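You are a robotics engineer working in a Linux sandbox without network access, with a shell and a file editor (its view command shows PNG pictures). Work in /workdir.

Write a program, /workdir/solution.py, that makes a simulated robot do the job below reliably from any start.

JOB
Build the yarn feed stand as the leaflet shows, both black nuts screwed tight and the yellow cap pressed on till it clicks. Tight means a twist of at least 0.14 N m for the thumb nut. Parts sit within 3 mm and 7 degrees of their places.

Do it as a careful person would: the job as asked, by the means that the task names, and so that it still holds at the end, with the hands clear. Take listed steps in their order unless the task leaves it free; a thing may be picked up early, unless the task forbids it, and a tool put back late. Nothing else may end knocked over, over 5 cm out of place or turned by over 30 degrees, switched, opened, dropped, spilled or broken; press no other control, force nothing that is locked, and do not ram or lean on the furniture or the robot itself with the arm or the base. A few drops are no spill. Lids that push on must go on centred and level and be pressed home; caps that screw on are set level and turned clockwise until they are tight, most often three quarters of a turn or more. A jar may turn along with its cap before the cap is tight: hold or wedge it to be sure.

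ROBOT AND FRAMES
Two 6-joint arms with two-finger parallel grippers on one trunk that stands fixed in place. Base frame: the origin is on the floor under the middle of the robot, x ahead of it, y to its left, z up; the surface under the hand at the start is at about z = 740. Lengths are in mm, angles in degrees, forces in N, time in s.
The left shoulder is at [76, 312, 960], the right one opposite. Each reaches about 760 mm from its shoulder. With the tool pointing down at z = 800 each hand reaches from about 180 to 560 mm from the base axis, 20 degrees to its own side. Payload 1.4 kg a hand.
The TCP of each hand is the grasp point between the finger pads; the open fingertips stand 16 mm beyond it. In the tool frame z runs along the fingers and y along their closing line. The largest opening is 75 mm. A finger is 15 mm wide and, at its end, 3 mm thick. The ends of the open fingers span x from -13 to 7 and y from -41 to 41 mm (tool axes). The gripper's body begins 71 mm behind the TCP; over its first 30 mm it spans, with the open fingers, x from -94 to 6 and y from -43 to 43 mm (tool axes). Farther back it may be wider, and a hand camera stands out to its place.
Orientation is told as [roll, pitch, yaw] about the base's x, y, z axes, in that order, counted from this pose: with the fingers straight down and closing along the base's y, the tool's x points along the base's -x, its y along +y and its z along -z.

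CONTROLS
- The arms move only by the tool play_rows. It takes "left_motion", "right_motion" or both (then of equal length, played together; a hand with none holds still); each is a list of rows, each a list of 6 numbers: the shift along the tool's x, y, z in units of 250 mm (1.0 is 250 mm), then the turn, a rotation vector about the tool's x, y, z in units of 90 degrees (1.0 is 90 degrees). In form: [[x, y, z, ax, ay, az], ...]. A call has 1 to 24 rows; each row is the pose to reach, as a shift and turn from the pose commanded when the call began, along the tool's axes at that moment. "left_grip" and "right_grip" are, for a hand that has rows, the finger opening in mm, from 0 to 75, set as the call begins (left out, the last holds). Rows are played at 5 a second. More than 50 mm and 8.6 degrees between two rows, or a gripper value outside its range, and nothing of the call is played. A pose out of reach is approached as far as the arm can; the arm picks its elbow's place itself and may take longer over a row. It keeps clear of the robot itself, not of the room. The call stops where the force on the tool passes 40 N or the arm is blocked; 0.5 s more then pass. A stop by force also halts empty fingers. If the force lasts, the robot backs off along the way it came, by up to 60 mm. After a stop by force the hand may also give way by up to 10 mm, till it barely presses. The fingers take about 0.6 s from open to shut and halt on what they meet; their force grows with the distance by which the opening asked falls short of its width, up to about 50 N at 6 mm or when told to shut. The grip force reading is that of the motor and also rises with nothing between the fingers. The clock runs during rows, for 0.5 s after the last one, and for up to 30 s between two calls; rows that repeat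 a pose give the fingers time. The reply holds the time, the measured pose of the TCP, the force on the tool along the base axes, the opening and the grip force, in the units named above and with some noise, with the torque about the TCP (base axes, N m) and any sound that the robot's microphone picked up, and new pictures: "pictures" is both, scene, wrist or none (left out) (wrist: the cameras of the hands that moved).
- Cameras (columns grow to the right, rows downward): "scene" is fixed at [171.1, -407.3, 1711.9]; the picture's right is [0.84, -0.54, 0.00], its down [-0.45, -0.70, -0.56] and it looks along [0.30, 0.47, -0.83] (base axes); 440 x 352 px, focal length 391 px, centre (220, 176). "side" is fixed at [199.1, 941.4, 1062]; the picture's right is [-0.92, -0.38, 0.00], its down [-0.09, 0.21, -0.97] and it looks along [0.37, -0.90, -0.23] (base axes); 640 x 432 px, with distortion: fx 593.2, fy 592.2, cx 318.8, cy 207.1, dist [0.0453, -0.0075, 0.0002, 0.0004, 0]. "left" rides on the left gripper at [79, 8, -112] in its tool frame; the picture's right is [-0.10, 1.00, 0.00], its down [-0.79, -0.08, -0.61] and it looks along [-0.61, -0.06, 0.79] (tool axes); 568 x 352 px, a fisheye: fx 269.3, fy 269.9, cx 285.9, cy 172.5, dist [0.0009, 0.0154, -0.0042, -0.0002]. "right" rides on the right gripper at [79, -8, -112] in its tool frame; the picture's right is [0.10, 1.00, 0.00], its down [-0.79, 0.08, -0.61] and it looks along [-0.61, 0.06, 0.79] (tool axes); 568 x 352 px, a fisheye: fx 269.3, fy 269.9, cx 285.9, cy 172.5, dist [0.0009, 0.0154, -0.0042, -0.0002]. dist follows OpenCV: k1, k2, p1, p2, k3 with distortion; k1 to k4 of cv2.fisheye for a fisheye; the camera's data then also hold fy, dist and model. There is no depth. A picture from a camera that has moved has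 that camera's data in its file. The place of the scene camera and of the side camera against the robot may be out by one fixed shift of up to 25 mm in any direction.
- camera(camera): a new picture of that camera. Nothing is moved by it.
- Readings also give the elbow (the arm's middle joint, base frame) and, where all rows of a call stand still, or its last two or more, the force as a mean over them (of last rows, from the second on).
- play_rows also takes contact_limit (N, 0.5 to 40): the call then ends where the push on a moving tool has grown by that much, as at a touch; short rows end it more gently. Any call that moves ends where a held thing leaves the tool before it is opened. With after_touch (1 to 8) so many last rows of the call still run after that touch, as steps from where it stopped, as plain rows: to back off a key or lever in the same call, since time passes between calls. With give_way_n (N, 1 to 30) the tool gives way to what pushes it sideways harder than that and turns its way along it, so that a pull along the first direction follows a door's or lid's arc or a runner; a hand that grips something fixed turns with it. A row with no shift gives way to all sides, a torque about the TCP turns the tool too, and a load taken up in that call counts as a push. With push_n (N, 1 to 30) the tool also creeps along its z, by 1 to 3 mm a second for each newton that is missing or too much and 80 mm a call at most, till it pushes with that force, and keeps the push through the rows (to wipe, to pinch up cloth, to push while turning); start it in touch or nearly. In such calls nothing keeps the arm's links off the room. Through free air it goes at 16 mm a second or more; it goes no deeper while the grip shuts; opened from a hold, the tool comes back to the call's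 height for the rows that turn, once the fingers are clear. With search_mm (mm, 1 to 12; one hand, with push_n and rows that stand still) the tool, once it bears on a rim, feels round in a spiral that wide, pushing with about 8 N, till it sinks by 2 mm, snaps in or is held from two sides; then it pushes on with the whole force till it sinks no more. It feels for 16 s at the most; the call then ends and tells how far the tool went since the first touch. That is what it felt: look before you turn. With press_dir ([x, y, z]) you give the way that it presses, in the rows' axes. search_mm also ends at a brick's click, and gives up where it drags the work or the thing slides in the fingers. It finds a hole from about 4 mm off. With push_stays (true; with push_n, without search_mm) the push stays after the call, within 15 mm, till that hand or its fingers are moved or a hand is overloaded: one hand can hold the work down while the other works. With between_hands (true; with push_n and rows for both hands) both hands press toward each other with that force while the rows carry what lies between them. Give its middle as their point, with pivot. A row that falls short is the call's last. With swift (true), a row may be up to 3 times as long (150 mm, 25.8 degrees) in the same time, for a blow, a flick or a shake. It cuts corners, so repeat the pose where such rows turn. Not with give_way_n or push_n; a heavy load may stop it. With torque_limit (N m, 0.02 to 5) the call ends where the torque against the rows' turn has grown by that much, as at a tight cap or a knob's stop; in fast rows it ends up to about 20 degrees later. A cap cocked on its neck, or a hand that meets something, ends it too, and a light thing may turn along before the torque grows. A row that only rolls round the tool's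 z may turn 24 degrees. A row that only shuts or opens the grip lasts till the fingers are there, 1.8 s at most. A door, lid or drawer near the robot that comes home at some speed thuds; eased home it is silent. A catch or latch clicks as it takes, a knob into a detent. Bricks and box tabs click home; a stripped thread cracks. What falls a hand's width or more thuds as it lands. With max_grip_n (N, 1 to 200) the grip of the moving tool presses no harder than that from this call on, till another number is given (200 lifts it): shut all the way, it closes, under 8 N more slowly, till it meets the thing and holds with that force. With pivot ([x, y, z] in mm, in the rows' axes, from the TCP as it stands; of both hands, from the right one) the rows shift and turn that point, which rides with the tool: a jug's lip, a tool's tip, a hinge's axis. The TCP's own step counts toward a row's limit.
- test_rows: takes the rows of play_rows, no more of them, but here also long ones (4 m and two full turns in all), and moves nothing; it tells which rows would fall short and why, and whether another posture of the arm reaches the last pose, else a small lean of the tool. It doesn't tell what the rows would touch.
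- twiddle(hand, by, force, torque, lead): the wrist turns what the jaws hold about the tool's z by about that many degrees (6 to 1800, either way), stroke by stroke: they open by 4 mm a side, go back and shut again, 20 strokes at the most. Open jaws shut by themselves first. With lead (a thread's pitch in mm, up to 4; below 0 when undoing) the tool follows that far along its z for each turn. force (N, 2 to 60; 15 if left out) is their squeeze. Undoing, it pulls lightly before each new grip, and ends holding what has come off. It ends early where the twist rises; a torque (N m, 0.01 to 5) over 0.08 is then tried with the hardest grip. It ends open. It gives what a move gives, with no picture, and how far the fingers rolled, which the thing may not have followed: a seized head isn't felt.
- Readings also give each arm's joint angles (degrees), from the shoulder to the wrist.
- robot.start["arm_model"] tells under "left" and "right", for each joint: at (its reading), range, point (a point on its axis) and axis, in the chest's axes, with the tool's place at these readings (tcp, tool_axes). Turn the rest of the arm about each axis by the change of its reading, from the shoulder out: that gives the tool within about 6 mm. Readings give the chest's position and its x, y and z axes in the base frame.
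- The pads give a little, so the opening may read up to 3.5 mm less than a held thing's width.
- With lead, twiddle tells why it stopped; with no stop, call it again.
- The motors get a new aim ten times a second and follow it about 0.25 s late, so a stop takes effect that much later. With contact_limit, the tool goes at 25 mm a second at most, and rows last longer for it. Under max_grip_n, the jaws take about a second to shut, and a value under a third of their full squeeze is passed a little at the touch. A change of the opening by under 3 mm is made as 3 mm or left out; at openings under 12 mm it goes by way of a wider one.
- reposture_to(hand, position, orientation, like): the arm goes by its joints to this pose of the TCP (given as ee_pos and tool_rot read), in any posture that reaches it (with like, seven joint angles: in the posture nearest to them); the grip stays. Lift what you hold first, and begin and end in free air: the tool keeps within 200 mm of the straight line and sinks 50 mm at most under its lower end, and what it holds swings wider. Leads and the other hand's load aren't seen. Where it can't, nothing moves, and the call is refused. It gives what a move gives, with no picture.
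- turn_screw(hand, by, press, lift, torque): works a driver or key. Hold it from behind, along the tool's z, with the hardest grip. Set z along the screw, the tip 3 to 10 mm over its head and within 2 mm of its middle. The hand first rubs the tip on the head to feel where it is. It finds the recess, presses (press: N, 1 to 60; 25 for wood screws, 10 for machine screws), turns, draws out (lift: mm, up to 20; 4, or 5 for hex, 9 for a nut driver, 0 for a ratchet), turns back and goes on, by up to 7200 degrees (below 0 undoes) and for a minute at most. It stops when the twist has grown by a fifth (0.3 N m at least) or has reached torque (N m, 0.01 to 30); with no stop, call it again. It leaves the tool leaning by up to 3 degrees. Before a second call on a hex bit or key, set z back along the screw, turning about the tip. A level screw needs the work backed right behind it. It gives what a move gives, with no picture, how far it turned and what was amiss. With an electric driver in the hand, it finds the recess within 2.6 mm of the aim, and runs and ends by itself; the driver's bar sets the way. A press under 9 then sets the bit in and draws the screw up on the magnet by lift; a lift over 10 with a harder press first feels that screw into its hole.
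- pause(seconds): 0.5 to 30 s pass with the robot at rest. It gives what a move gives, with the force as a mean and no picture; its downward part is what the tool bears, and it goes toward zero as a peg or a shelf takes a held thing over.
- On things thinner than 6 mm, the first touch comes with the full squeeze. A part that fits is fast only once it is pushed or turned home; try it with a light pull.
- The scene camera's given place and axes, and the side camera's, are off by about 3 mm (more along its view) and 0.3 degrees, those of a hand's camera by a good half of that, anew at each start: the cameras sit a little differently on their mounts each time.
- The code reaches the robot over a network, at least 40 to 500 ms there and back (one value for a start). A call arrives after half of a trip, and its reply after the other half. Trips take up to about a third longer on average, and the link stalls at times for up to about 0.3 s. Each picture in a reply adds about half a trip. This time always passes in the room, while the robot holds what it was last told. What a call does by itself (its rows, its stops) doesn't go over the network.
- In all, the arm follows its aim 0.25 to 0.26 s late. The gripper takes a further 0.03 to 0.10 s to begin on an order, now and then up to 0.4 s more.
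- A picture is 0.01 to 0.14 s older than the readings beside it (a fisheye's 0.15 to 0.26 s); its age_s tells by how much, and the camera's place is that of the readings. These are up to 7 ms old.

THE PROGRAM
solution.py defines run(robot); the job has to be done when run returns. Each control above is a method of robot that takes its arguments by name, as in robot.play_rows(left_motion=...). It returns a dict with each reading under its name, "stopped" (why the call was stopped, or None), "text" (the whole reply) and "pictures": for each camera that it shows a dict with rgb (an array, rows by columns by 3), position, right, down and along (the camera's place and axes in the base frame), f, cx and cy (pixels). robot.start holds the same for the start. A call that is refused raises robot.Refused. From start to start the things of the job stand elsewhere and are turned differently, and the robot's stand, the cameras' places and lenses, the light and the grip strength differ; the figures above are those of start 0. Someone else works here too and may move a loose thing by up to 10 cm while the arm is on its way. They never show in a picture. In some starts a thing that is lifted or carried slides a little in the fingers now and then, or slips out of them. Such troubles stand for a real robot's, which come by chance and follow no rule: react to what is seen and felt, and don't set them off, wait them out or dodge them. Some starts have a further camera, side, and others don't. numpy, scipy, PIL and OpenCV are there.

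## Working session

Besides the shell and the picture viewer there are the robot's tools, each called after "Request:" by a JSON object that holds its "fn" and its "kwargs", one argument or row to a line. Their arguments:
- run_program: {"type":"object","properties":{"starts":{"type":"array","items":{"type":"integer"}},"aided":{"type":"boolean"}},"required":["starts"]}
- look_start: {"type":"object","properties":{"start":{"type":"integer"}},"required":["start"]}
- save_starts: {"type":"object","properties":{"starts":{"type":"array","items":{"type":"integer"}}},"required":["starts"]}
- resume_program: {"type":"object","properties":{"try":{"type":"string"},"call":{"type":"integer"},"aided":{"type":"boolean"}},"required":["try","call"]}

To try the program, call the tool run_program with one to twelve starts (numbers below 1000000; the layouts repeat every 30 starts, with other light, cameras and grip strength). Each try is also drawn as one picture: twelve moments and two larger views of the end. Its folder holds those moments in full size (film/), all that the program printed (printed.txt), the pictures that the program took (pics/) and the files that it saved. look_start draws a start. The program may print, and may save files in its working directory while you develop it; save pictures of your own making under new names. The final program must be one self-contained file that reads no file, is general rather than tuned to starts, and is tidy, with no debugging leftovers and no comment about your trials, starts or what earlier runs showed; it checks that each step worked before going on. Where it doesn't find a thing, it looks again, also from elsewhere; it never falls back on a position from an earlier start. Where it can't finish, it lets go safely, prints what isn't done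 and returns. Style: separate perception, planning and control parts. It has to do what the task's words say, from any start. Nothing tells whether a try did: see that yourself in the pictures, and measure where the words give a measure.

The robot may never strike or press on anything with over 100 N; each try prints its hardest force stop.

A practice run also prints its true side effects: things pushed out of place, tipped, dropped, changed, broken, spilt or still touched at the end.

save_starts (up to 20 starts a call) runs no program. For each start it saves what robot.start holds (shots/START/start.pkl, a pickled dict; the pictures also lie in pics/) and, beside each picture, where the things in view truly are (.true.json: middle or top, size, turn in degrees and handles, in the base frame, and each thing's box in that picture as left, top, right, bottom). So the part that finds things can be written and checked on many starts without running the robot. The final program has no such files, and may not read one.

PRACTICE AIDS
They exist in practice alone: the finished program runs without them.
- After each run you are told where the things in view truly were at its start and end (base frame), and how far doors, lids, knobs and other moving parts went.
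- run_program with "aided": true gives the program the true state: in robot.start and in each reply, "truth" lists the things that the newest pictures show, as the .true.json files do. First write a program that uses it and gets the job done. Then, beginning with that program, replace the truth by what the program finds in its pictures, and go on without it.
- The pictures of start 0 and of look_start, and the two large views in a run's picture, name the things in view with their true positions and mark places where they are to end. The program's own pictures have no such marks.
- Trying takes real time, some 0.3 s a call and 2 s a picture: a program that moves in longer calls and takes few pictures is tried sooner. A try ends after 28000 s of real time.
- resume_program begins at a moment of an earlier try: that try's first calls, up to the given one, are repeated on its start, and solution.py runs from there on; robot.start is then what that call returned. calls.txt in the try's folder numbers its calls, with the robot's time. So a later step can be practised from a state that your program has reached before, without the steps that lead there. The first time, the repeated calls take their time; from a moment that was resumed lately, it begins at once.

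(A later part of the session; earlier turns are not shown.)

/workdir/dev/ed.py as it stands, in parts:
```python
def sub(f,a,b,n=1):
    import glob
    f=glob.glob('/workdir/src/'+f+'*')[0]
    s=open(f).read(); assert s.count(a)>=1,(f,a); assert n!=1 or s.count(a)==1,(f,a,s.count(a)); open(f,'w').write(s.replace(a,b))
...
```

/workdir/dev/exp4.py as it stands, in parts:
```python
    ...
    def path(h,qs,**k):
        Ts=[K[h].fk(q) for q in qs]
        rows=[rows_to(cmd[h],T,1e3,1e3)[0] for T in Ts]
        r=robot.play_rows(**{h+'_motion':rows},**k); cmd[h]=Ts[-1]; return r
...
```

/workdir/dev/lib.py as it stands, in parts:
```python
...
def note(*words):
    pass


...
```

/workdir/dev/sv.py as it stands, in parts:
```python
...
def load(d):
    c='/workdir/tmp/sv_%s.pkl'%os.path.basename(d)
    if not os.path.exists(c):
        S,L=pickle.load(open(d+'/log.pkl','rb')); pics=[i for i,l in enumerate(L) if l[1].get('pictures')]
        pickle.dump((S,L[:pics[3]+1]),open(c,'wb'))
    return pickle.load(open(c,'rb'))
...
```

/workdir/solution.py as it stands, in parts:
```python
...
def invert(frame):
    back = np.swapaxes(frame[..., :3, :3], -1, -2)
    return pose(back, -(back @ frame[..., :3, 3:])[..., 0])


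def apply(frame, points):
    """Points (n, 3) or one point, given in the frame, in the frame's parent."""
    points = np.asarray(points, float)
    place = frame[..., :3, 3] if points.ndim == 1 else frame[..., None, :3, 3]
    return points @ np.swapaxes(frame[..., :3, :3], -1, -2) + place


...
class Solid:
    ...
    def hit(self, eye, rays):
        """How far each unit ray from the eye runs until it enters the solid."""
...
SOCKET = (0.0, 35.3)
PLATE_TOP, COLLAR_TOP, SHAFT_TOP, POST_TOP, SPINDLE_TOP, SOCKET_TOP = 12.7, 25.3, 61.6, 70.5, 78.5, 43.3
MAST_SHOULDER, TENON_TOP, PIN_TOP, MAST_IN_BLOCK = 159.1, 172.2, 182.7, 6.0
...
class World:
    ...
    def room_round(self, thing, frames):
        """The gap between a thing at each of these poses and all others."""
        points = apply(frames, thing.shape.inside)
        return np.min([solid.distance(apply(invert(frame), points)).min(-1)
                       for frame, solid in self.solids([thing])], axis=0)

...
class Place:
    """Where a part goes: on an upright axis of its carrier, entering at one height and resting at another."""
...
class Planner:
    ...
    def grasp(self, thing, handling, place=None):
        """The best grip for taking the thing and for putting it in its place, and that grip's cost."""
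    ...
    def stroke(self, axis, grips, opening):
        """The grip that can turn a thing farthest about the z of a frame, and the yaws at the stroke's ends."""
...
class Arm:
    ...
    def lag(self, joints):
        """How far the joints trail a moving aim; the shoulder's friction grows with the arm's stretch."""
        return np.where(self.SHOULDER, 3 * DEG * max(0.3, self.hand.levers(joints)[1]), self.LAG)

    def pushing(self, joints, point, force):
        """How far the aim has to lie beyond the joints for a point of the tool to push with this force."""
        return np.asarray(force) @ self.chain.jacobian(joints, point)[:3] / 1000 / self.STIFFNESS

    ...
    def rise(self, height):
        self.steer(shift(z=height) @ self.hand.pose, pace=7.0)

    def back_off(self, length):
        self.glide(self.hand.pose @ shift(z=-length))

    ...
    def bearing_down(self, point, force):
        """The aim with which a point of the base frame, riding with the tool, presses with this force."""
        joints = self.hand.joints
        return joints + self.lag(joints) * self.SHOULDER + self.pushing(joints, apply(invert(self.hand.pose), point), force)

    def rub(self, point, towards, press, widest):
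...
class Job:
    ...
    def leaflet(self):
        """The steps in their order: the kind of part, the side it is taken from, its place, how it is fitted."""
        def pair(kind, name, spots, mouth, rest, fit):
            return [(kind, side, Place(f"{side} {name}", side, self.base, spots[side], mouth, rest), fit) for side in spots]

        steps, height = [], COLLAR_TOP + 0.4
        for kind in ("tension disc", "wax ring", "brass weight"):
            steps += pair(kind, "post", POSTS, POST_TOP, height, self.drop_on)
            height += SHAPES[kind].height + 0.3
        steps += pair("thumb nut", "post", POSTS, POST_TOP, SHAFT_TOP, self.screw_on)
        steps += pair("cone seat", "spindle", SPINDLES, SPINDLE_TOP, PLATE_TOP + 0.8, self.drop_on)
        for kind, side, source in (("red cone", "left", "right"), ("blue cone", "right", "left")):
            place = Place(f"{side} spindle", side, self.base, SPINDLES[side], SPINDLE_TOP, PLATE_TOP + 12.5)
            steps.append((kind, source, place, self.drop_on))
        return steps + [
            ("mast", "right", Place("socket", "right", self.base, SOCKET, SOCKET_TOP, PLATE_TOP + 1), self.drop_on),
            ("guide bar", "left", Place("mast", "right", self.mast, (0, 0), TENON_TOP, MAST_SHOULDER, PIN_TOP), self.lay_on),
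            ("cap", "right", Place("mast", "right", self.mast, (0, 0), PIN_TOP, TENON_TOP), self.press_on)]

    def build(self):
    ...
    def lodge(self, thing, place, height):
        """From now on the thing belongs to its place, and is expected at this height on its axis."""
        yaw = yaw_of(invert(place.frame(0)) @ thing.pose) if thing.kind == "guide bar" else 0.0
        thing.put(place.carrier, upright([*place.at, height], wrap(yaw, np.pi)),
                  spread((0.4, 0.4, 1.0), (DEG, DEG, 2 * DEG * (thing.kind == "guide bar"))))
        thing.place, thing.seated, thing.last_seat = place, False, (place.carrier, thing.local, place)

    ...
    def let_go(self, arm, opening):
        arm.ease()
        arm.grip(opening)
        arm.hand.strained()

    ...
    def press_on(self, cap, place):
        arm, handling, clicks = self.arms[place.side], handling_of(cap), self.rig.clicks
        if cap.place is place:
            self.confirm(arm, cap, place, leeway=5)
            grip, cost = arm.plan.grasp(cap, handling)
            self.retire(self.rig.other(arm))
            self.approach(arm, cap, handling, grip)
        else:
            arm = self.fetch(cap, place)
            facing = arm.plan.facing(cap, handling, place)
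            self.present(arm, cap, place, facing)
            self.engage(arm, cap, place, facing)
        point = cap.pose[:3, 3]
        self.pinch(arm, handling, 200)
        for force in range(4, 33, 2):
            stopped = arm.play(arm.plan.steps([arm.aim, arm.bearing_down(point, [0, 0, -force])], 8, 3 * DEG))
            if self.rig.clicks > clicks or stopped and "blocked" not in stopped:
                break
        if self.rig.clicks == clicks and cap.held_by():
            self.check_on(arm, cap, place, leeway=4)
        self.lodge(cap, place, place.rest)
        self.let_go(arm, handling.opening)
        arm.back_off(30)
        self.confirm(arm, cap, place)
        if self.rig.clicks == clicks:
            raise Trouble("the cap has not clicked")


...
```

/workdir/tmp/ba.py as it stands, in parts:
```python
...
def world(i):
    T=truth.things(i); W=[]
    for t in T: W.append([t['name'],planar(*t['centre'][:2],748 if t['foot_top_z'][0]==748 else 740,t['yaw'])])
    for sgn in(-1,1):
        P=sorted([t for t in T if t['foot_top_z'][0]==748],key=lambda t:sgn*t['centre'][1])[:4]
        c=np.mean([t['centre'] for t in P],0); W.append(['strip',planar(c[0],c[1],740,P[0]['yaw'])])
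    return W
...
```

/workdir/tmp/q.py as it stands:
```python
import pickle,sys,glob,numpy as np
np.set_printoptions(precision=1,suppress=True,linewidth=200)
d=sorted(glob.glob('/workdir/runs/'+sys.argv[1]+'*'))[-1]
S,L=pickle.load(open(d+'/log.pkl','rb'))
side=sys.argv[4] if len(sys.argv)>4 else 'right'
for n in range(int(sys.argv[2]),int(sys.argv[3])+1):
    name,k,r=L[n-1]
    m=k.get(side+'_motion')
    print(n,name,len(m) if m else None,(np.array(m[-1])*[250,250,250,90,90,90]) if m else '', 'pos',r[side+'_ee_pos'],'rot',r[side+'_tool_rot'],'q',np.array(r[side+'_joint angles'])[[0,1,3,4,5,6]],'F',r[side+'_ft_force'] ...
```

```bash
cd /workdir && python3 tmp/q.py 029_start280 698 710 | cut -c1-200; python3 tmp/q.py 027_start225 446 452 | cut -c1-200; python3 - <<'E'
import pickle,glob,numpy as np
for d,a,b in (('029_start280',704,711),('027_start225',447,453)):
    S,L=pickle.load(open('/workdir/runs/'+d+'/log.pkl','rb'))
    for n in range(a,b):
        name,k,r=L[n-1]
        out=[]
        for x in r.get('truth') or []:
            nm=x.get('name','')
            if any(w in nm for w in('cap','bar')): out.append((nm[-3:],x.get('centre'),x.get('tilt'),x.get('yaw')))
        print(n,r['right_gripper_width'],k.get('right_grip'),out)
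E
```

```text
698 play_rows 24 [12.7  1.1 -2.6  0.   1.8 -1. ] pos [542.2, 20.7, 929.9] rot [-110.5, -83.4, 127.5] q [ 40.7  40.4 114.7 -67.7 113.6  -7.2] F [-1.5, -1.1, 2.6] 
699 play_rows 2 [0. 0. 0. 0. 0. 0.] pos [542.2, 20.9, 929.9] rot [-110.5, -83.4, 127.6] q [ 40.7  40.4 114.7 -67.7 113.5  -7.2] F [-1.2, 0.1, 1.8] 
700 play_rows 7 [ 46.9  -1.2 -10.9  -0.7   7.5  -3.1] pos [542.2, 20.3, 928.3] rot [-109.2, -83.4, 126.2] q [ 40.7  40.6 114.8 -67.8 113.5  -7.2] F [-0.6, 0.0, 5.7] 
701 play_rows 4 [24.1  0.2 -5.1 -0.3  3.9 -1.6] pos [542.0, 20.5, 927.4] rot [-107.9, -83.3, 125.2] q [ 40.6  40.7 114.8 -67.7 113.3  -7.3] F [-0.9, -0.5, 7.3] 
702 play_rows 3 [23.5  1.1 -4.8 -0.7  3.9 -1.7] pos [542.0, 20.4, 925.6] rot [-109.2, -83.3, 126.5] q [ 40.6  41.1 114.8 -68.3 113.2  -7.3] F [-0.9, 0.0, 10.1] 
703 play_rows 4 [24.3  1.1 -3.9 -0.4  3.7 -1.5] pos [542.3, 20.2, 924.0] rot [-110.9, -83.2, 128.1] q [ 40.6  41.5 114.8 -69.  113.2  -7.4] F [0.0, -0.6, 11.6] 
704 play_rows 4 [23.9  1.  -3.2 -0.3  3.6 -1.6] pos [541.9, 20.5, 922.9] rot [-113.8, -83.2, 131.0] q [ 40.7  41.9 114.8 -69.8 113.4  -7.4] F [0.7, -0.4, 14.4] 
705 play_rows 3 [23.3  1.7 -3.4 -0.4  3.5 -1.4] pos [541.3, 20.2, 920.2] rot [-113.1, -83.3, 130.2] q [ 40.7  42.3 115.  -70.1 113.4  -7.3] F [-1.9, -1.2, 15.6] 
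706 play_rows 14 [-167.   -25.2  -13.     3.2  -27.6   11.7] pos [543.2, 22.1, 928.1] rot [-128.3, -83.4, 145.5] q [ 40.7  42.2 114.6 -71.3 113.2  -7. ] F [0.3, 0.4, 1.0] 
707 play_rows 2 [ 0.  0.  0. -0.  0.  0.] pos [543.0, 22.3, 926.6] rot [-125.3, -83.4, 142.7] q [ 40.6  42.2 114.6 -70.9 113.1  -7. ] F [-0.4, 1.6, -0.8] 
708 play_rows 6 [-14.8  -0.8 -29.9   0.2  -2.3   1.2] pos [515.0, 11.0, 921.0] rot [-123.1, -83.6, 140.4] q [ 42.1  39.5 122.5 -75.8 114.6  -7. ] F [2.8, 2.1, -1.9] 
709 play_rows 2 [0. 0. 0. 0. 0. 0.] pos [515.0, 11.0, 921.0] rot [-123.1, -83.6, 140.4] q [ 42.1  39.5 122.5 -75.8 114.6  -7. ] F [1.9, 2.3, -2.4] 
710 play_rows None  pos [514.7, 11.1, 921.1] rot [-123.1, -83.6, 140.4] q [ 42.1  39.4 122.5 -75.8 114.6  -7. ] F [2.1, 1.2, -2.0] 
446 play_rows 3 [19.2 -6.5 -0.9  0.7  2.1 -2.4] pos [558.4, 32.8, 949.4] rot [92.4, -70.1, -95.1] q [ 44.6  43.1 101.7 -56.1 137.4  19. ] F [-2.1, -1.3, 17.9] 
447 play_rows 3 [20.2 -7.3 -0.9  0.9  2.3 -2.7] pos [558.2, 32.5, 946.7] rot [91.8, -70.4, -94.6] q [ 44.6  43.4 101.7 -56.  137.5  18.9] F [-2.1, -0.9, 20.3] 
448 play_rows 15 [-183.3   34.3  -22.5   -7.4  -21.7   26.3] pos [560.3, 31.0, 962.5] rot [97.6, -69.3, -100.7] q [ 44.5  42.7 101.4 -58.1 138.   17.5] F [-1.6, -0.8, 1.8] 
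449 play_rows 2 [ 0.  0.  0.  0. -0. -0.] pos [559.9, 31.0, 960.2] rot [96.3, -69.3, -99.4] q [ 44.5  42.7 101.4 -57.4 138.   18.1] F [-0.9, -1.1, 1.5] 
450 play_rows 6 [-23.9   5.6 -31.8   0.1  -2.5   2.4] pos [530.3, 32.6, 961.1] rot [96.3, -69.2, -99.2] q [ 47.3  39.3 107.7 -60.5 140.5  18. ] F [3.3, 2.0, -0.9] 
451 play_rows 2 [0. 0. 0. 0. 0. 0.] pos [530.2, 32.6, 961.1] rot [96.2, -69.2, -99.2] q [ 47.3  39.3 107.7 -60.5 140.5  18. ] F [2.6, 2.3, -1.7] 
452 play_rows None  pos [529.9, 32.5, 961.0] rot [96.2, -69.2, -99.2] q [ 47.3  39.3 107.8 -60.5 140.6  18. ] F [1.5, 1.9, -0.7] 
704 19.9 None [('bar', [552.0, 29.0, 921.0], 0, -94.0), ('cap', [552.0, 29.0, 937.0], 2, -109.0)]
705 19.9 None [('bar', [552.0, 29.0, 921.0], 0, -94.0), ('cap', [552.0, 30.0, 936.0], 1, -109.0)]
706 19.9 None [('bar', [552.0, 29.0, 921.0], 0, -94.0), ('cap', [553.0, 30.0, 936.0], 0, -109.0)]
707 37.8 37.8 [('bar', [551.0, 29.0, 921.0], 0, -94.0), ('cap', [552.0, 29.0, 936.0], 0, -109.0)]
708 37.8 None [('bar', [552.0, 29.0, 921.0], 0, -99.0), ('cap', [552.0, 29.0, 936.0], 0, -108.0)]
709 37.8 None [('bar', [552.0, 29.0, 921.0], 0, -99.0), ('cap', [552.0, 29.0, 936.0], 0, -108.0)]
710 37.8 None [('bar', [552.0, 29.0, 921.0], 0, -99.0), ('cap', [552.0, 29.0, 936.0], 0, -108.0)]
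447 21.6 None [('bar', [584.0, 26.0, 921.0], 1, 88.0), ('cap', [584.0, 26.0, 936.0], 3, -126.0)]
448 21.6 None [('bar', [584.0, 26.0, 921.0], 1, 88.0), ('cap', [585.0, 26.0, 936.0], 3, -126.0)]
449 37.7 37.8 [('bar', [580.0, 26.0, 921.0], 0, 88.0), ('cap', [580.0, 26.0, 936.0], 0, -126.0)]
450 37.7 None [('bar', [577.0, 26.0, 921.0], 1, 83.0), ('cap', [577.0, 26.0, 936.0], 1, -126.0)]
451 37.7 None [('bar', [577.0, 26.0, 921.0], 1, 83.0), ('cap', [577.0, 26.0, 936.0], 1, -126.0)]
452 37.7 None [('bar', [578.0, 26.0, 921.0], 1, 83.0), ('cap', [577.0, 26.0, 936.0], 1, -126.0)]
```

```bash
cd /workdir && sed -n 75,362p src/d_planning.py
```

```text
CONE_BY_CORE = Handling([low_grip(tilt * DEG, 82.5) for tilt in range(30, 81, 2)], 22, 30, opening=44)
BAR_BY_FACES = Handling([flat_grip(along, side * (90 + heading) * DEG, upper) for along, side, heading, upper
                         in product((-58, -36, 36, 58), (-1, 1), range(-40, 41, 20), (-1, 1))], 12.9, 60, opening=40)


def askew(thing, tool):
    """By how much the fingers turn a thing with straight sides as they shut on it."""
    frame = thing.pose
    period = np.pi if toppled(frame) else thing.shape.period
    angle = np.arctan2(tool[..., 1, 1], tool[..., 0, 1]) - np.arctan2(frame[1, 1], frame[0, 1])
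    return wrap(angle, period) if period else 0.0


def turned(shape, frame):
    """The frame at each yaw at which the shape looks the same."""
    return frame @ upright([0, 0, 0], np.arange(0, 0.1 if toppled(frame) else 359 * DEG, shape.period or 10 * DEG))


def gripper(tool, opening):
    """Centres and radii of the balls that fill a gripper at this pose."""
    return apply(tool, GRIPPER_BALLS[:, :3] + np.outer(GRIPPER_BALLS[:, 4], [0, opening / 2, 0])), GRIPPER_BALLS[:, 3]


def gap(balls, others):
    """The gap between each of some sets of balls and one other set."""
    (centres, radii), (theirs, their_radii) = balls, others
    return ((cdist(centres.reshape(-1, 3), theirs) - their_radii).min(1).reshape(centres.shape[:-1]) - radii).min(-1)


class Place:
    """Where a part goes: on an upright axis of its carrier, entering at one height and resting at another."""

    def __init__(self, name, side, carrier, at, mouth, rest, tip=None):
        self.name, self.side, self.carrier, self.at = name, side, carrier, at
        self.mouth, self.rest, self.tip = mouth, rest, tip or mouth

    def frame(self, height):
        return self.carrier.pose @ shift(*self.at, height)

    def offset(self, thing):
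        """The thing's foot, seen from where it is to rest."""
        return (invert(self.frame(self.rest)) @ thing.pose)[:3, 3]

    def height(self, thing):
        return self.rest + self.offset(thing)[2]


class Spot(Place):
    """A bare place on the table, given by the pose in which a thing can rest there."""

    def __init__(self, resting):
        super().__init__("table", None, None, None, 0.0, 0.0)
        self.resting = resting

    def frame(self, height):
        return shift(z=height) @ self.resting


def bare_spots(world, thing):
    """Spots for a thing on the part of the table that the job takes up; roomy and near ones come first."""
    posture = thing.shape.postures[-1 if toppled(thing.pose) else 0]
    yaws = np.arange(0, thing.shape.yaw_period(posture) or 0.1, 30 * DEG)
    frames = np.array([upright([x, y, TABLE_Z], yaw) @ posture
                       for x, y, yaw in product(range(350, 651, 50), range(-400, 401, 50), yaws)])
    room, way = world.room_round(thing, frames), np.linalg.norm((frames - thing.pose)[:, :2, 3], axis=1)
    return [Spot(frames[i]) for i in np.argsort(way / 5 - np.minimum(room, 110)) if room[i] > 35]


class Planner:
    """Finds joint angles and routes for one arm."""

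    EASY = np.radians([[-80, -20, 35, -78, 20, -100], [80, 90, 150, 78, 160, 100]])  # joint ranges for detours

    def __init__(self, world, side):
        self.world, self.hand, self.chain = world, world.hands[side], world.hands[side].chain
        self.other = next(hand for hand in world.hands.values() if hand is not self.hand)
        self.outward = 1 if side == "left" else -1

    def bearing(self, place):
        """The direction from the arm's foot to a place."""
        offset = np.asarray(place)[..., :2] - self.chain.points[0, :2]
        return np.arctan2(offset[..., 1], offset[..., 0])

    def solve(self, tools, near=None, slack=0.0, reserve=1.0):
        """Joint readings at which the tool truly is at these poses, and which of them are well in reach."""
        if near is None:
            near = np.zeros(tools.shape[:-2] + (6,)) + np.radians([0, 50, 65, 35, 90, 0])
            near[..., 0] = self.bearing(tools[..., :3, 3]) * self.chain.axes[0, 2]
        joints, miss = self.chain.solve(tools, near, lambda q: self.hand.tool_at(q, slack))
        room = np.minimum(joints - self.chain.limits[0], self.chain.limits[1] - joints).min(-1)
        return joints, (miss < 0.5) & (room > reserve * 6 * DEG) & (joints[..., 2] > reserve * 22 * DEG)

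    def balls(self, hand, joints, opening):
        """Centres and radii of the balls that fill an arm and what it holds."""
        local, radii = gripper(np.eye(4), opening)
        if thing := self.world.held(hand):
            corners = np.vstack([thing.shape.corners, thing.shape.inside[:40]])
            local = np.vstack([local, apply(invert(hand.pose) @ thing.pose, corners)])
            radii = np.pad(radii, (0, len(corners)))
        points = hand.chain.skeleton(hand.links(joints, 0.0))[0]
        forearm = points[..., 2:3, :] + np.linspace(0, 1, 6)[:, None] * (points[..., 3:4, :] - points[..., 2:3, :])
        return np.concatenate([apply(hand.tool_at(joints), local), forearm], -2), np.r_[radii, [42] * 6]

    def clearance(self, joints, opening=None, working=False):
        """For each posture, the gap to the nearest thing, the table and (less a margin) the other arm.

        At work the other arm will make way, and the fingertips and the held thing may touch what they work on.
        A stretched arm follows its aim badly, so its gripper's body keeps farther from loose things.
        """
        centres, radii = self.balls(self.hand, joints, self.hand.opening if opening is None else opening)
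        tips, load = working & (radii < 3.6), working & (radii == 0)
        berth = (radii > 15) * np.interp(joints[:, 2:3], [35 * DEG, 55 * DEG], [22, 0])
        gaps = np.minimum(centres[..., 2] - TABLE_Z + 100 * tips, TRUNK.distance(centres))
        for thing in self.world.standing():
            frame, ground = thing.pose, thing.kind in FIXTURES or (bool(thing.place) and thing.shape.height < 20)
            near = np.linalg.norm(centres - apply(frame, thing.shape.centre), axis=-1) < thing.shape.size + radii + 60
            near &= ~(tips if ground else load)
            if near.any():
                points = apply(invert(frame), centres[near])
                distances = np.min([solid.distance(points) for solid in thing.shape.solids], axis=0)
                gaps[near] = np.minimum(gaps[near], distances - thing.loose() * berth[near])
        gaps = (gaps - radii).min(-1)
        if not working:
            theirs, their_radii = self.balls(self.other, self.other.joints, self.other.opening)
            gaps = np.minimum(gaps, gap((centres, 1.5 * radii), (theirs, 1.5 * their_radii)) - 8)
        return gaps

    def cost(self, tools, opening):
        """For each tool pose a cost that is low where the arm has room and is at ease."""
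        joints, reached = self.solve(tools)
        cost = np.full(reached.shape, np.inf)
        if reached.any():
            q = joints[reached]
            gaps = self.clearance(q, opening, working=True)
            tips = apply(tools[reached], FINGERTIP + np.outer([-1, 1], [0, opening / 2 + 3, 0])).reshape(-1, 3)
            stubs = (tips[:, 2] < self.world.support(tips) - 3).reshape(-1, 2).any(1)
            cost[reached] = (np.where(gaps < 0.5, np.inf, 3 * np.maximum(0, 1 - gaps / 10) ** 2) + 3 * stubs
                             + (q[:, 5] / (80 * DEG)) ** 2 + ((q[:, 4] - 90 * DEG) / (40 * DEG)) ** 2
                             + np.maximum(0, (55 * DEG - q[:, 2]) / (20 * DEG)) ** 2
                             + np.maximum(0, (40 * DEG - q[:, 2]) / (4 * DEG)) ** 2
                             + np.maximum(0, (np.abs(q[:, 3]) - 72 * DEG) / (8 * DEG)) ** 2)
        return cost

    def holding_cost(self, frames, grips, rise, opening):
        """For each grip and frame, the cost of holding a thing there and so much higher."""
        tools = np.array([[shift(z=height) @ frames @ grip for height in (0, rise)] for grip in grips])
        return self.cost(tools, opening).max(1)

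    def placing_cost(self, frames, grips, place, opening):
        return self.holding_cost(frames, grips, place.tip - place.rest + 5, opening)

    def grasp(self, thing, handling, place=None):
        """The best grip for taking the thing and for putting it in its place, and that grip's cost."""
        here, grips = turned(thing.shape, thing.pose), handling.grips
        tools = here @ grips[:, None]
        tilts, slants = np.arccos(-tools[..., 2, 2].clip(-1, 1)), tools[..., 2, 1]
        taking = (self.holding_cost(here, grips, 30, handling.opening) + (tilts / (70 * DEG)) ** 2
                  + (slants / (5 * DEG)) ** 2 + (askew(thing, tools) / (20 * DEG)) ** 2)
        cost = taking.min(1) + (apply(grips, FINGERTIP)[:, 0] / 70) ** 2
        if place:
            there = turned(thing.shape, place.frame(place.rest))
            cost += self.placing_cost(there, grips, place, handling.opening).min(1)
        best = cost.argmin()
        return invert(thing.pose) @ here[taking[best].argmin()] @ grips[best], cost[best]

    def facing(self, thing, handling, place):
        """The held thing's best yaw at its place, as a turn from the carrier's axes."""
        grip, rest = invert(thing.pose) @ self.hand.pose, place.frame(place.rest)
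        there = turned(thing.shape, rest)
        costs = self.placing_cost(there, [grip], place, handling.opening)[0]
        if not np.isfinite(costs.min()):
            raise BadGrip(f"the {thing.kind} cannot be brought to its place with this grip")
        return invert(rest) @ there[costs.argmin()]

    def stroke(self, axis, grips, opening):
        """The grip that can turn a thing farthest about the z of a frame, and the yaws at the stroke's ends."""
        strokes = []
        for grip in grips:
            middle = self.bearing(axis[:3, 3]) - yaw_of(axis) + np.pi / 2 - np.arctan2(grip[1, 1], grip[0, 1])
            yaws = middle + np.arange(-100, 101, 10) * DEG
            frames = axis @ upright([0, 0, 0], yaws)
            clear = self.holding_cost(frames, [grip], 8, opening)[0] < 3.0
            for reserve, worth in ((2.0, 1.0), (1.0, 0.3)):
                easy = clear & self.solve(frames @ grip, reserve=reserve)[1]
                strokes += [(worth * (after - first), grip, yaws[after - 1], yaws[first])
                            for first, after in np.flatnonzero(np.diff(np.r_[False, easy, False])).reshape(-1, 2)
                            if after - first > 3]
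        if not strokes:
            raise BadGrip("there is no room to turn the nut")
        return max(strokes, key=lambda stroke: stroke[0])[1:]

    def meeting(self, giver, thing, handling, place):
        """Where the other arm should hold the thing for this one to take it over, and this one's grip."""
        held, grips = invert(thing.pose) @ giver.hand.pose, handling.grips
        there = turned(thing.shape, place.frame(place.rest))
        room = np.array([gap(gripper(grip, 64), gripper(held, 44)) for grip in grips])
        placing = (self.placing_cost(there, grips, place, handling.opening).min(1) + (grips[:, 0, 3] / 70) ** 2
                   + np.where(room < 12, np.inf, np.maximum(0, 1 - room / 25)))
        spots = product((300, 360, 420), giver.outward * np.array([-60, 20, 100, 180]),
                        TABLE_Z + np.array([110, 160, 210]), range(0, 360, 20))
        frames = np.array([upright(spot[:3], spot[3] * DEG) for spot in spots])
        giving = giver.cost(frames @ held, giver.hand.opening)
        giving[np.isfinite(giving)] += 5 * np.maximum(0, 1 - self.world.room_round(thing, frames[np.isfinite(giving)]) / 60)
        frames, giving = frames[giving < 5], giving[giving < 5]
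        grips, placing = grips[np.argsort(placing)[:12]], np.sort(placing)[:12]
        tools = np.array([[frames @ grip @ shift(z=-back) for back in (0, 55)] for grip in grips])
        cost = self.cost(tools, 75).max(1) + giving + 2 * placing[:, None]
        for i, k in zip(*np.unravel_index(np.argsort(cost, axis=None)[:300], cost.shape)):
            if np.isfinite(cost[i, k]):
                mine = self.balls(self.hand, self.solve(tools[i, :, k])[0], 64)
                centres, radii = self.balls(giver.hand, giver.solve(frames[k] @ held)[0], 44)
                if gap(mine, (centres[radii > 0], radii[radii > 0])).min() > 12:
                    return frames[k], grips[i]
        raise BadGrip(f"the hands cannot pass on the {thing.kind} with this grip")

    def detour(self, ends):
        """Random corners: backing off from the start, swinging round, and coming forward to the goal."""
        rises, backs = (np.outer(RANDOM.uniform(0, 120, 2), UP) for _ in range(2))
        clear, reached = self.solve(upright(rises) @ self.hand.tool_at(ends) @ upright(-backs), ends, reserve=0.4)
        first, last = np.where(reached[:, None], clear, ends)
        between = RANDOM.dirichlet([2, 2, 1]) @ [first, last, self.home()] + RANDOM.normal(0, 10 * DEG, 6)
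        return np.array([first, np.clip(between, *self.EASY), last])

    def spare_room(self, corners):
        """By how much a path has more room than it needs; it needs less where its ends are near things."""
        path = np.vstack([corners[0], self.steps(corners, 12, 4 * DEG)])
        gaps = self.clearance(path)
        way = np.r_[0, np.linalg.norm(np.diff(self.chain.forward(path)[:, :3, 3], axis=0), axis=1)].cumsum()
        return (gaps - np.minimum(28, np.minimum(gaps[0] + 0.2 * way, gaps[-1] + 0.2 * (way[-1] - way)) - 1)).min()

    def route(self, goal):
        """Corners of a clear path through joint space: straight, or lifted, or else found by trial."""
        ends, lifts = np.array([self.hand.joints, goal]), np.radians(np.outer([0, 4, 8, 13, 20, 28], [0, -1, 0, 0, 0, 0]))
        plain = [ends + lift for lift in lifts] + [np.insert(ends + lift, 1, self.home(), 0) for lift in lifts[1:]]
        most, best = -np.inf, None
        for attempt in range(300):
            if attempt < len(plain):
                corners = plain[attempt]
            elif attempt < 40 or attempt % 2:
                corners = self.detour(ends)
            else:
                corners, k = best.copy(), RANDOM.integers(len(best))
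                corners[k] = np.clip(corners[k] + RANDOM.normal(0, 5 * DEG, 6), *self.EASY)
            spare = self.spare_room([ends[0], *corners, goal])
            if spare > most:
                most, best = spare, corners
            if most >= -max(0, attempt - 10) / 15:
                return [*best, goal]
        raise Trouble(f"there is no clear route for the {self.hand.side} arm")

    def steps(self, corners, length, angle, least=0):
        """Joint angles along the corners, so dense that the tool moves and turns no more than given."""
        corners = np.array(corners)
        tools = self.chain.forward(np.linspace(corners[:-1], corners[1:], 7))
        moves = untwist(invert(tools[:-1]) @ tools[1:])
        counts = 6 * np.maximum(np.linalg.norm(moves[..., :3], axis=-1) / length,
                                np.linalg.norm(moves[..., 3:], axis=-1) / angle).max(0)
        path = [np.linspace(start, end, max(least, int(np.ceil(count))) + 1)[1:]
                for (start, end), count in zip(pairwise(corners), counts)]
        return np.vstack(path) if sum(map(len, path)) else corners[-1:]

    def home(self):
        """A folded posture, high and to the arm's own side."""
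        return np.radians([0, 5, 100, 70, 90, 0])

    def viewpoint(self, target, across=None, distance=200.0, height=50.0):
        """A posture whose camera has a free, near view of the target, if asked across another line of sight."""
        joints = np.radians(RANDOM.uniform([-35, -5, 40, -30, 55, -35], [35, 75, 135, 80, 125, 35], (12000, 6)))
        joints[:, 0] += self.bearing(target) * self.chain.axes[0, 2]
        tools = self.hand.tool_at(joints)
        cameras = tools @ self.hand.mounting
        sight, local = target - cameras[:, :3, 3], apply(invert(cameras), target)
        length = np.linalg.norm(sight, axis=1)
        sideways, downward = np.arctan2(local[:, 0], local[:, 2]), np.arctan2(local[:, 1], local[:, 2])
        dip = np.arcsin(-sight[:, 2] / length)
        cost = np.abs(length - distance) / 100 + ((dip - (30 if across is not None else 50) * DEG) / (20 * DEG)) ** 2
        if across is not None:
            cost += 2 * (sight[:, :2] @ across[:2] / np.linalg.norm(sight[:, :2], axis=1) / np.linalg.norm(across[:2])) ** 2
        clear = (np.abs(sideways) < 40 * DEG) & (downward > -26 * DEG) & (downward < np.abs(sideways) * 0.7 - 17 * DEG)
        clear &= (tools[:, 2, 3] > TABLE_Z + height) & (tools[:, 0, 3] < LEAFLET_X)
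        joints, eyes, cost = joints[clear], cameras[clear, :3, 3], cost[clear]
        screens = self.world.solids([thing for thing in self.world.things if thing.held_by()]) + self.other.solids()
        for point in (target, target - 20 * UP):
            rays = (eyes - point) / np.linalg.norm(eyes - point, axis=1, keepdims=True)
            depths = np.array([solid.hit(apply(invert(frame), point), rays @ frame[:3, :3]) for frame, solid in screens])
            cost += 1.5 * (np.abs(depths - 130) < 105).any(0)
        best = np.argsort(cost)[:250]
        return joints[best[np.argmin(cost[best] + 5 * np.maximum(0, 1 - self.clearance(joints[best]) / 45))]]
```

```bash
cd /workdir && cat dev/build.py; cat dev/ed.py; sed -n 1,40p solution.py; awk 'length>120{print FNR": "$0}' solution.py; grep -c "note(" solution.py; python3 -m pyflakes solution.py 2>&1 | head
```

```text
"""build.py [dev file | RUN:CALL ...] : concatenates src/*.py (+ dev extras, + a checkpoint) into solution.py"""
import glob,sys,zlib,base64,re
src=''.join(open(f).read() for f in sorted(glob.glob('/workdir/src/*.py')))
open('/workdir/dev/lib.py','w').write(src)
if len(sys.argv)>1 and sys.argv[1]=='lib': sys.exit()
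if len(sys.argv)==1:
    src=src.replace('def note(*words):\n    pass\n\n\n','')
    src=re.sub(r'^ *note\(.*\n','',src,flags=re.M)
    assert 'note(' not in src
    compile(src,'solution.py','exec')
for f in sys.argv[1:]:
    if ':' in f:
        r,n=f.split(':'); d=sorted(glob.glob('/workdir/runs/'+r+'*'))[-1]
        src+='\nCKPT=%r\n'%base64.b64encode(zlib.compress(open(d+'/ck_%s.pkl'%n,'rb').read()))
    else: src+='\n\n'+open('/workdir/dev/'+f).read()
open('/workdir/solution.py','w').write(src)
def sub(f,a,b,n=1):
    import glob
    f=glob.glob('/workdir/src/'+f+'*')[0]
    s=open(f).read(); assert s.count(a)>=1,(f,a); assert n!=1 or s.count(a)==1,(f,a,s.count(a)); open(f,'w').write(s.replace(a,b))
def cut(f,a,b,new):
    """replace from the start of a up to (not including) b"""
    import glob
    f=glob.glob('/workdir/src/'+f+'*')[0]
    s=open(f).read(); assert s.count(a)==1,(f,a,s.count(a)); i=s.index(a); j=s.index(b,i+1) if b else len(s); open(f,'w').write(s[:i]+new+s[j:])
"""Builds the yarn feed stand with two arms and their hand cameras.

Geometry    rigid motions, convex solids, the arm's joint chain
Models      the shapes and colours of the parts and of the gripper
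Perception  fits the shapes to pictures; one filter holds the parts' places and the arms' errors
Planning    grasps, viewpoints and routes that are within reach and keep clear of things
Control     moves of the soft joints, with their friction allowed for
Job         the leaflet's steps, each checked before the next

Lengths are in mm, angles in radians, forces in N.
"""
from contextlib import contextmanager, suppress
from itertools import pairwise, product

import cv2
import numpy as np
from scipy.optimize import lsq_linear
from scipy.spatial import ConvexHull
from scipy.spatial.distance import cdist
from scipy.spatial.transform import Rotation

DEG = np.pi / 180
UP = np.array([0.0, 0.0, 1.0])
TABLE_Z = 740.0
LEAFLET_X = 660.0  # the leaflet stands beyond this line
TOOL_DOWN = np.diag([-1.0, 1.0, -1.0])
RANDOM = np.random.default_rng(0)


# ======================================================================================
# Geometry
# ======================================================================================

def skew(v):
    return np.cross(np.eye(3), np.asarray(v, float)[..., None, :])


def rotation(vector):
    """Rotation matrices of rotation vectors."""
    angle = np.linalg.norm(vector, axis=-1)[..., None, None] + 1e-12
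1357:         giving[np.isfinite(giving)] += 5 * np.maximum(0, 1 - self.world.room_round(thing, frames[np.isfinite(giving)]) / 60)
1387:         ends, lifts = np.array([self.hand.joints, goal]), np.radians(np.outer([0, 4, 8, 13, 20, 28], [0, -1, 0, 0, 0, 0]))
1432:             cost += 2 * (sight[:, :2] @ across[:2] / np.linalg.norm(sight[:, :2], axis=1) / np.linalg.norm(across[:2])) ** 2
1439:             depths = np.array([solid.hit(apply(invert(frame), point), rays @ frame[:3, :3]) for frame, solid in screens])
1620:         return joints + self.lag(joints) * self.SHOULDER + self.pushing(joints, apply(invert(self.hand.pose), point), force)
1684:             return [(kind, side, Place(f"{side} {name}", side, self.base, spots[side], mouth, rest), fit) for side in spots]
1697:             ("guide bar", "left", Place("mast", "right", self.mast, (0, 0), TENON_TOP, MAST_SHOULDER, PIN_TOP), self.lay_on),
2083:         grip, start, end = arm.plan.stroke(place.frame(place.mouth), [invert(nut.pose) @ arm.hand.pose], handling.opening)
0
python3.13: No module named pyflakes
```

```bash
cd /workdir && python3 - <<'E'
import sys; sys.path.insert(0,'dev')
from ed import *
sub('d','''        giving[np.isfinite(giving)] += 5 * np.maximum(0, 1 - self.world.room_round(thing, frames[np.isfinite(giving)]) / 60)
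''','''        reached = np.isfinite(giving)
        giving[reached] += 5 * np.maximum(0, 1 - self.world.room_round(thing, frames[reached]) / 60)
''')
sub('d','''        ends, lifts = np.array([self.hand.joints, goal]), np.radians(np.outer([0, 4, 8, 13, 20, 28], [0, -1, 0, 0, 0, 0]))
''','''        ends = np.array([self.hand.joints, goal])
        lifts = np.radians(np.outer([0, 4, 8, 13, 20, 28], [0, -1, 0, 0, 0, 0]))
''')
sub('d','''            cost += 2 * (sight[:, :2] @ across[:2] / np.linalg.norm(sight[:, :2], axis=1) / np.linalg.norm(across[:2])) ** 2
''','''            headings = sight[:, :2] / np.linalg.norm(sight[:, :2], axis=1, keepdims=True)
            cost += 2 * (headings @ across[:2] / np.linalg.norm(across[:2])) ** 2
''')
sub('d','''            depths = np.array([solid.hit(apply(invert(frame), point), rays @ frame[:3, :3]) for frame, solid in screens])
''','''            depths = np.array([solid.hit(apply(invert(frame), point), rays @ frame[:3, :3])
                               for frame, solid in screens])
''')
sub('e','''        joints = self.hand.joints
        return joints + self.lag(joints) * self.SHOULDER + self.pushing(joints, apply(invert(self.hand.pose), point), force)
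''','''        joints, local = self.hand.joints, apply(invert(self.hand.pose), point)
        return joints + self.lag(joints) * self.SHOULDER + self.pushing(joints, local, force)
''')
sub('f','''            return [(kind, side, Place(f"{side} {name}", side, self.base, spots[side], mouth, rest), fit) for side in spots]
''','''            return [(kind, side, Place(f"{side} {name}", side, self.base, spots[side], mouth, rest), fit)
                    for side in spots]
''')
sub('f','''        return steps + [
            ("mast", "right", Place("socket", "right", self.base, SOCKET, SOCKET_TOP, PLATE_TOP + 1), self.drop_on),
            ("guide bar", "left", Place("mast", "right", self.mast, (0, 0), TENON_TOP, MAST_SHOULDER, PIN_TOP), self.lay_on),
            ("cap", "right", Place("mast", "right", self.mast, (0, 0), PIN_TOP, TENON_TOP), self.press_on)]
''','''        socket = Place("socket", "right", self.base, SOCKET, SOCKET_TOP, PLATE_TOP + 1)
        tenon = Place("mast", "right", self.mast, (0, 0), TENON_TOP, MAST_SHOULDER, PIN_TOP)
        pin = Place("mast", "right", self.mast, (0, 0), PIN_TOP, TENON_TOP)
        return steps + [("mast", "right", socket, self.drop_on), ("guide bar", "left", tenon, self.lay_on),
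                        ("cap", "right", pin, self.press_on)]
''')
sub('f','''        grip, start, end = arm.plan.stroke(place.frame(place.mouth), [invert(nut.pose) @ arm.hand.pose], handling.opening)
''','''        held = invert(nut.pose) @ arm.hand.pose
        _, start, end = arm.plan.stroke(place.frame(place.mouth), [held], handling.opening)
''')
sub('f','''        self.lodge(cap, place, place.rest)
        self.let_go(arm, handling.opening)
        arm.back_off(30)
''','''        self.lodge(cap, place, place.rest)
        self.let_go(arm, handling.opening)
        arm.rise(8)
        arm.back_off(30)
''')
sub('f','''            grip, cost = arm.plan.grasp(cap, handling)
''','''            grip, _ = arm.plan.grasp(cap, handling)
''')
E
python3 dev/build.py; awk 'length>120{print FNR": "$0}' solution.py; grep -n "#" solution.py | grep -v "====" | cut -c1-170
```

```text
25:LEAFLET_X = 660.0  # the leaflet stands beyond this line
31:# Geometry
252:# Models: each shape stands on z = 0 of its own frame
255:# Ranges of hue (degrees), saturation, and brightness against the table's.
325:# Places on the base; its x runs to the right along the long side, its y to the rear.
363:WEIGHTS = {"mast": 1.3, "guide bar": 0.85, "red cone": 0.65, "blue cone": 0.65}  # the other parts are light
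367:# The gripper in tool axes. A finger's sections are (z, far x, near x, thickness).
377:TRUNK = Box(150, 480, TABLE_Z, 1030)  # in the base frame
398:# Perception
626:        self.only_from = None  # a small thing seen from this one point alone may be a mere likeness
627:        self.place, self.seated = None, False  # where it has been put, and whether it has been seen to sit there
628:        self.span = 0.0  # the fingers' opening when they took it
1084:# Planning
1226:    EASY = np.radians([[-80, -20, 35, -78, 20, -100], [80, 90, 150, 78, 160, 100]])  # joint ranges for detours
1450:# Control
1458:    STIFFNESS = np.array([80.0, 80.0, 80.0, 10.0, 10.0, 10.0])  # N m per radian
1467:        # Every fine move ends with the joints running in these senses; the trim makes up for what they still trail.
1671:# Job
1677:    RESISTING, TIGHT = 0.15, 0.28  # N m as read; the wrist's own friction makes up to 0.1 of it
1762:    # ---------------------------------------------------------------- finding
1842:    # ---------------------------------------------------------------- taking
1903:        run_ins = np.interp(-(thing.pose @ grip)[2, 2], [0.25, 0.65], [1.3, 2.5])  # a level camera has to be low
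1962:    # ---------------------------------------------------------------- fitting
2075:    # ---------------------------------------------------------------- the nuts
2171:    # ---------------------------------------------------------------- the bar and the cap
```

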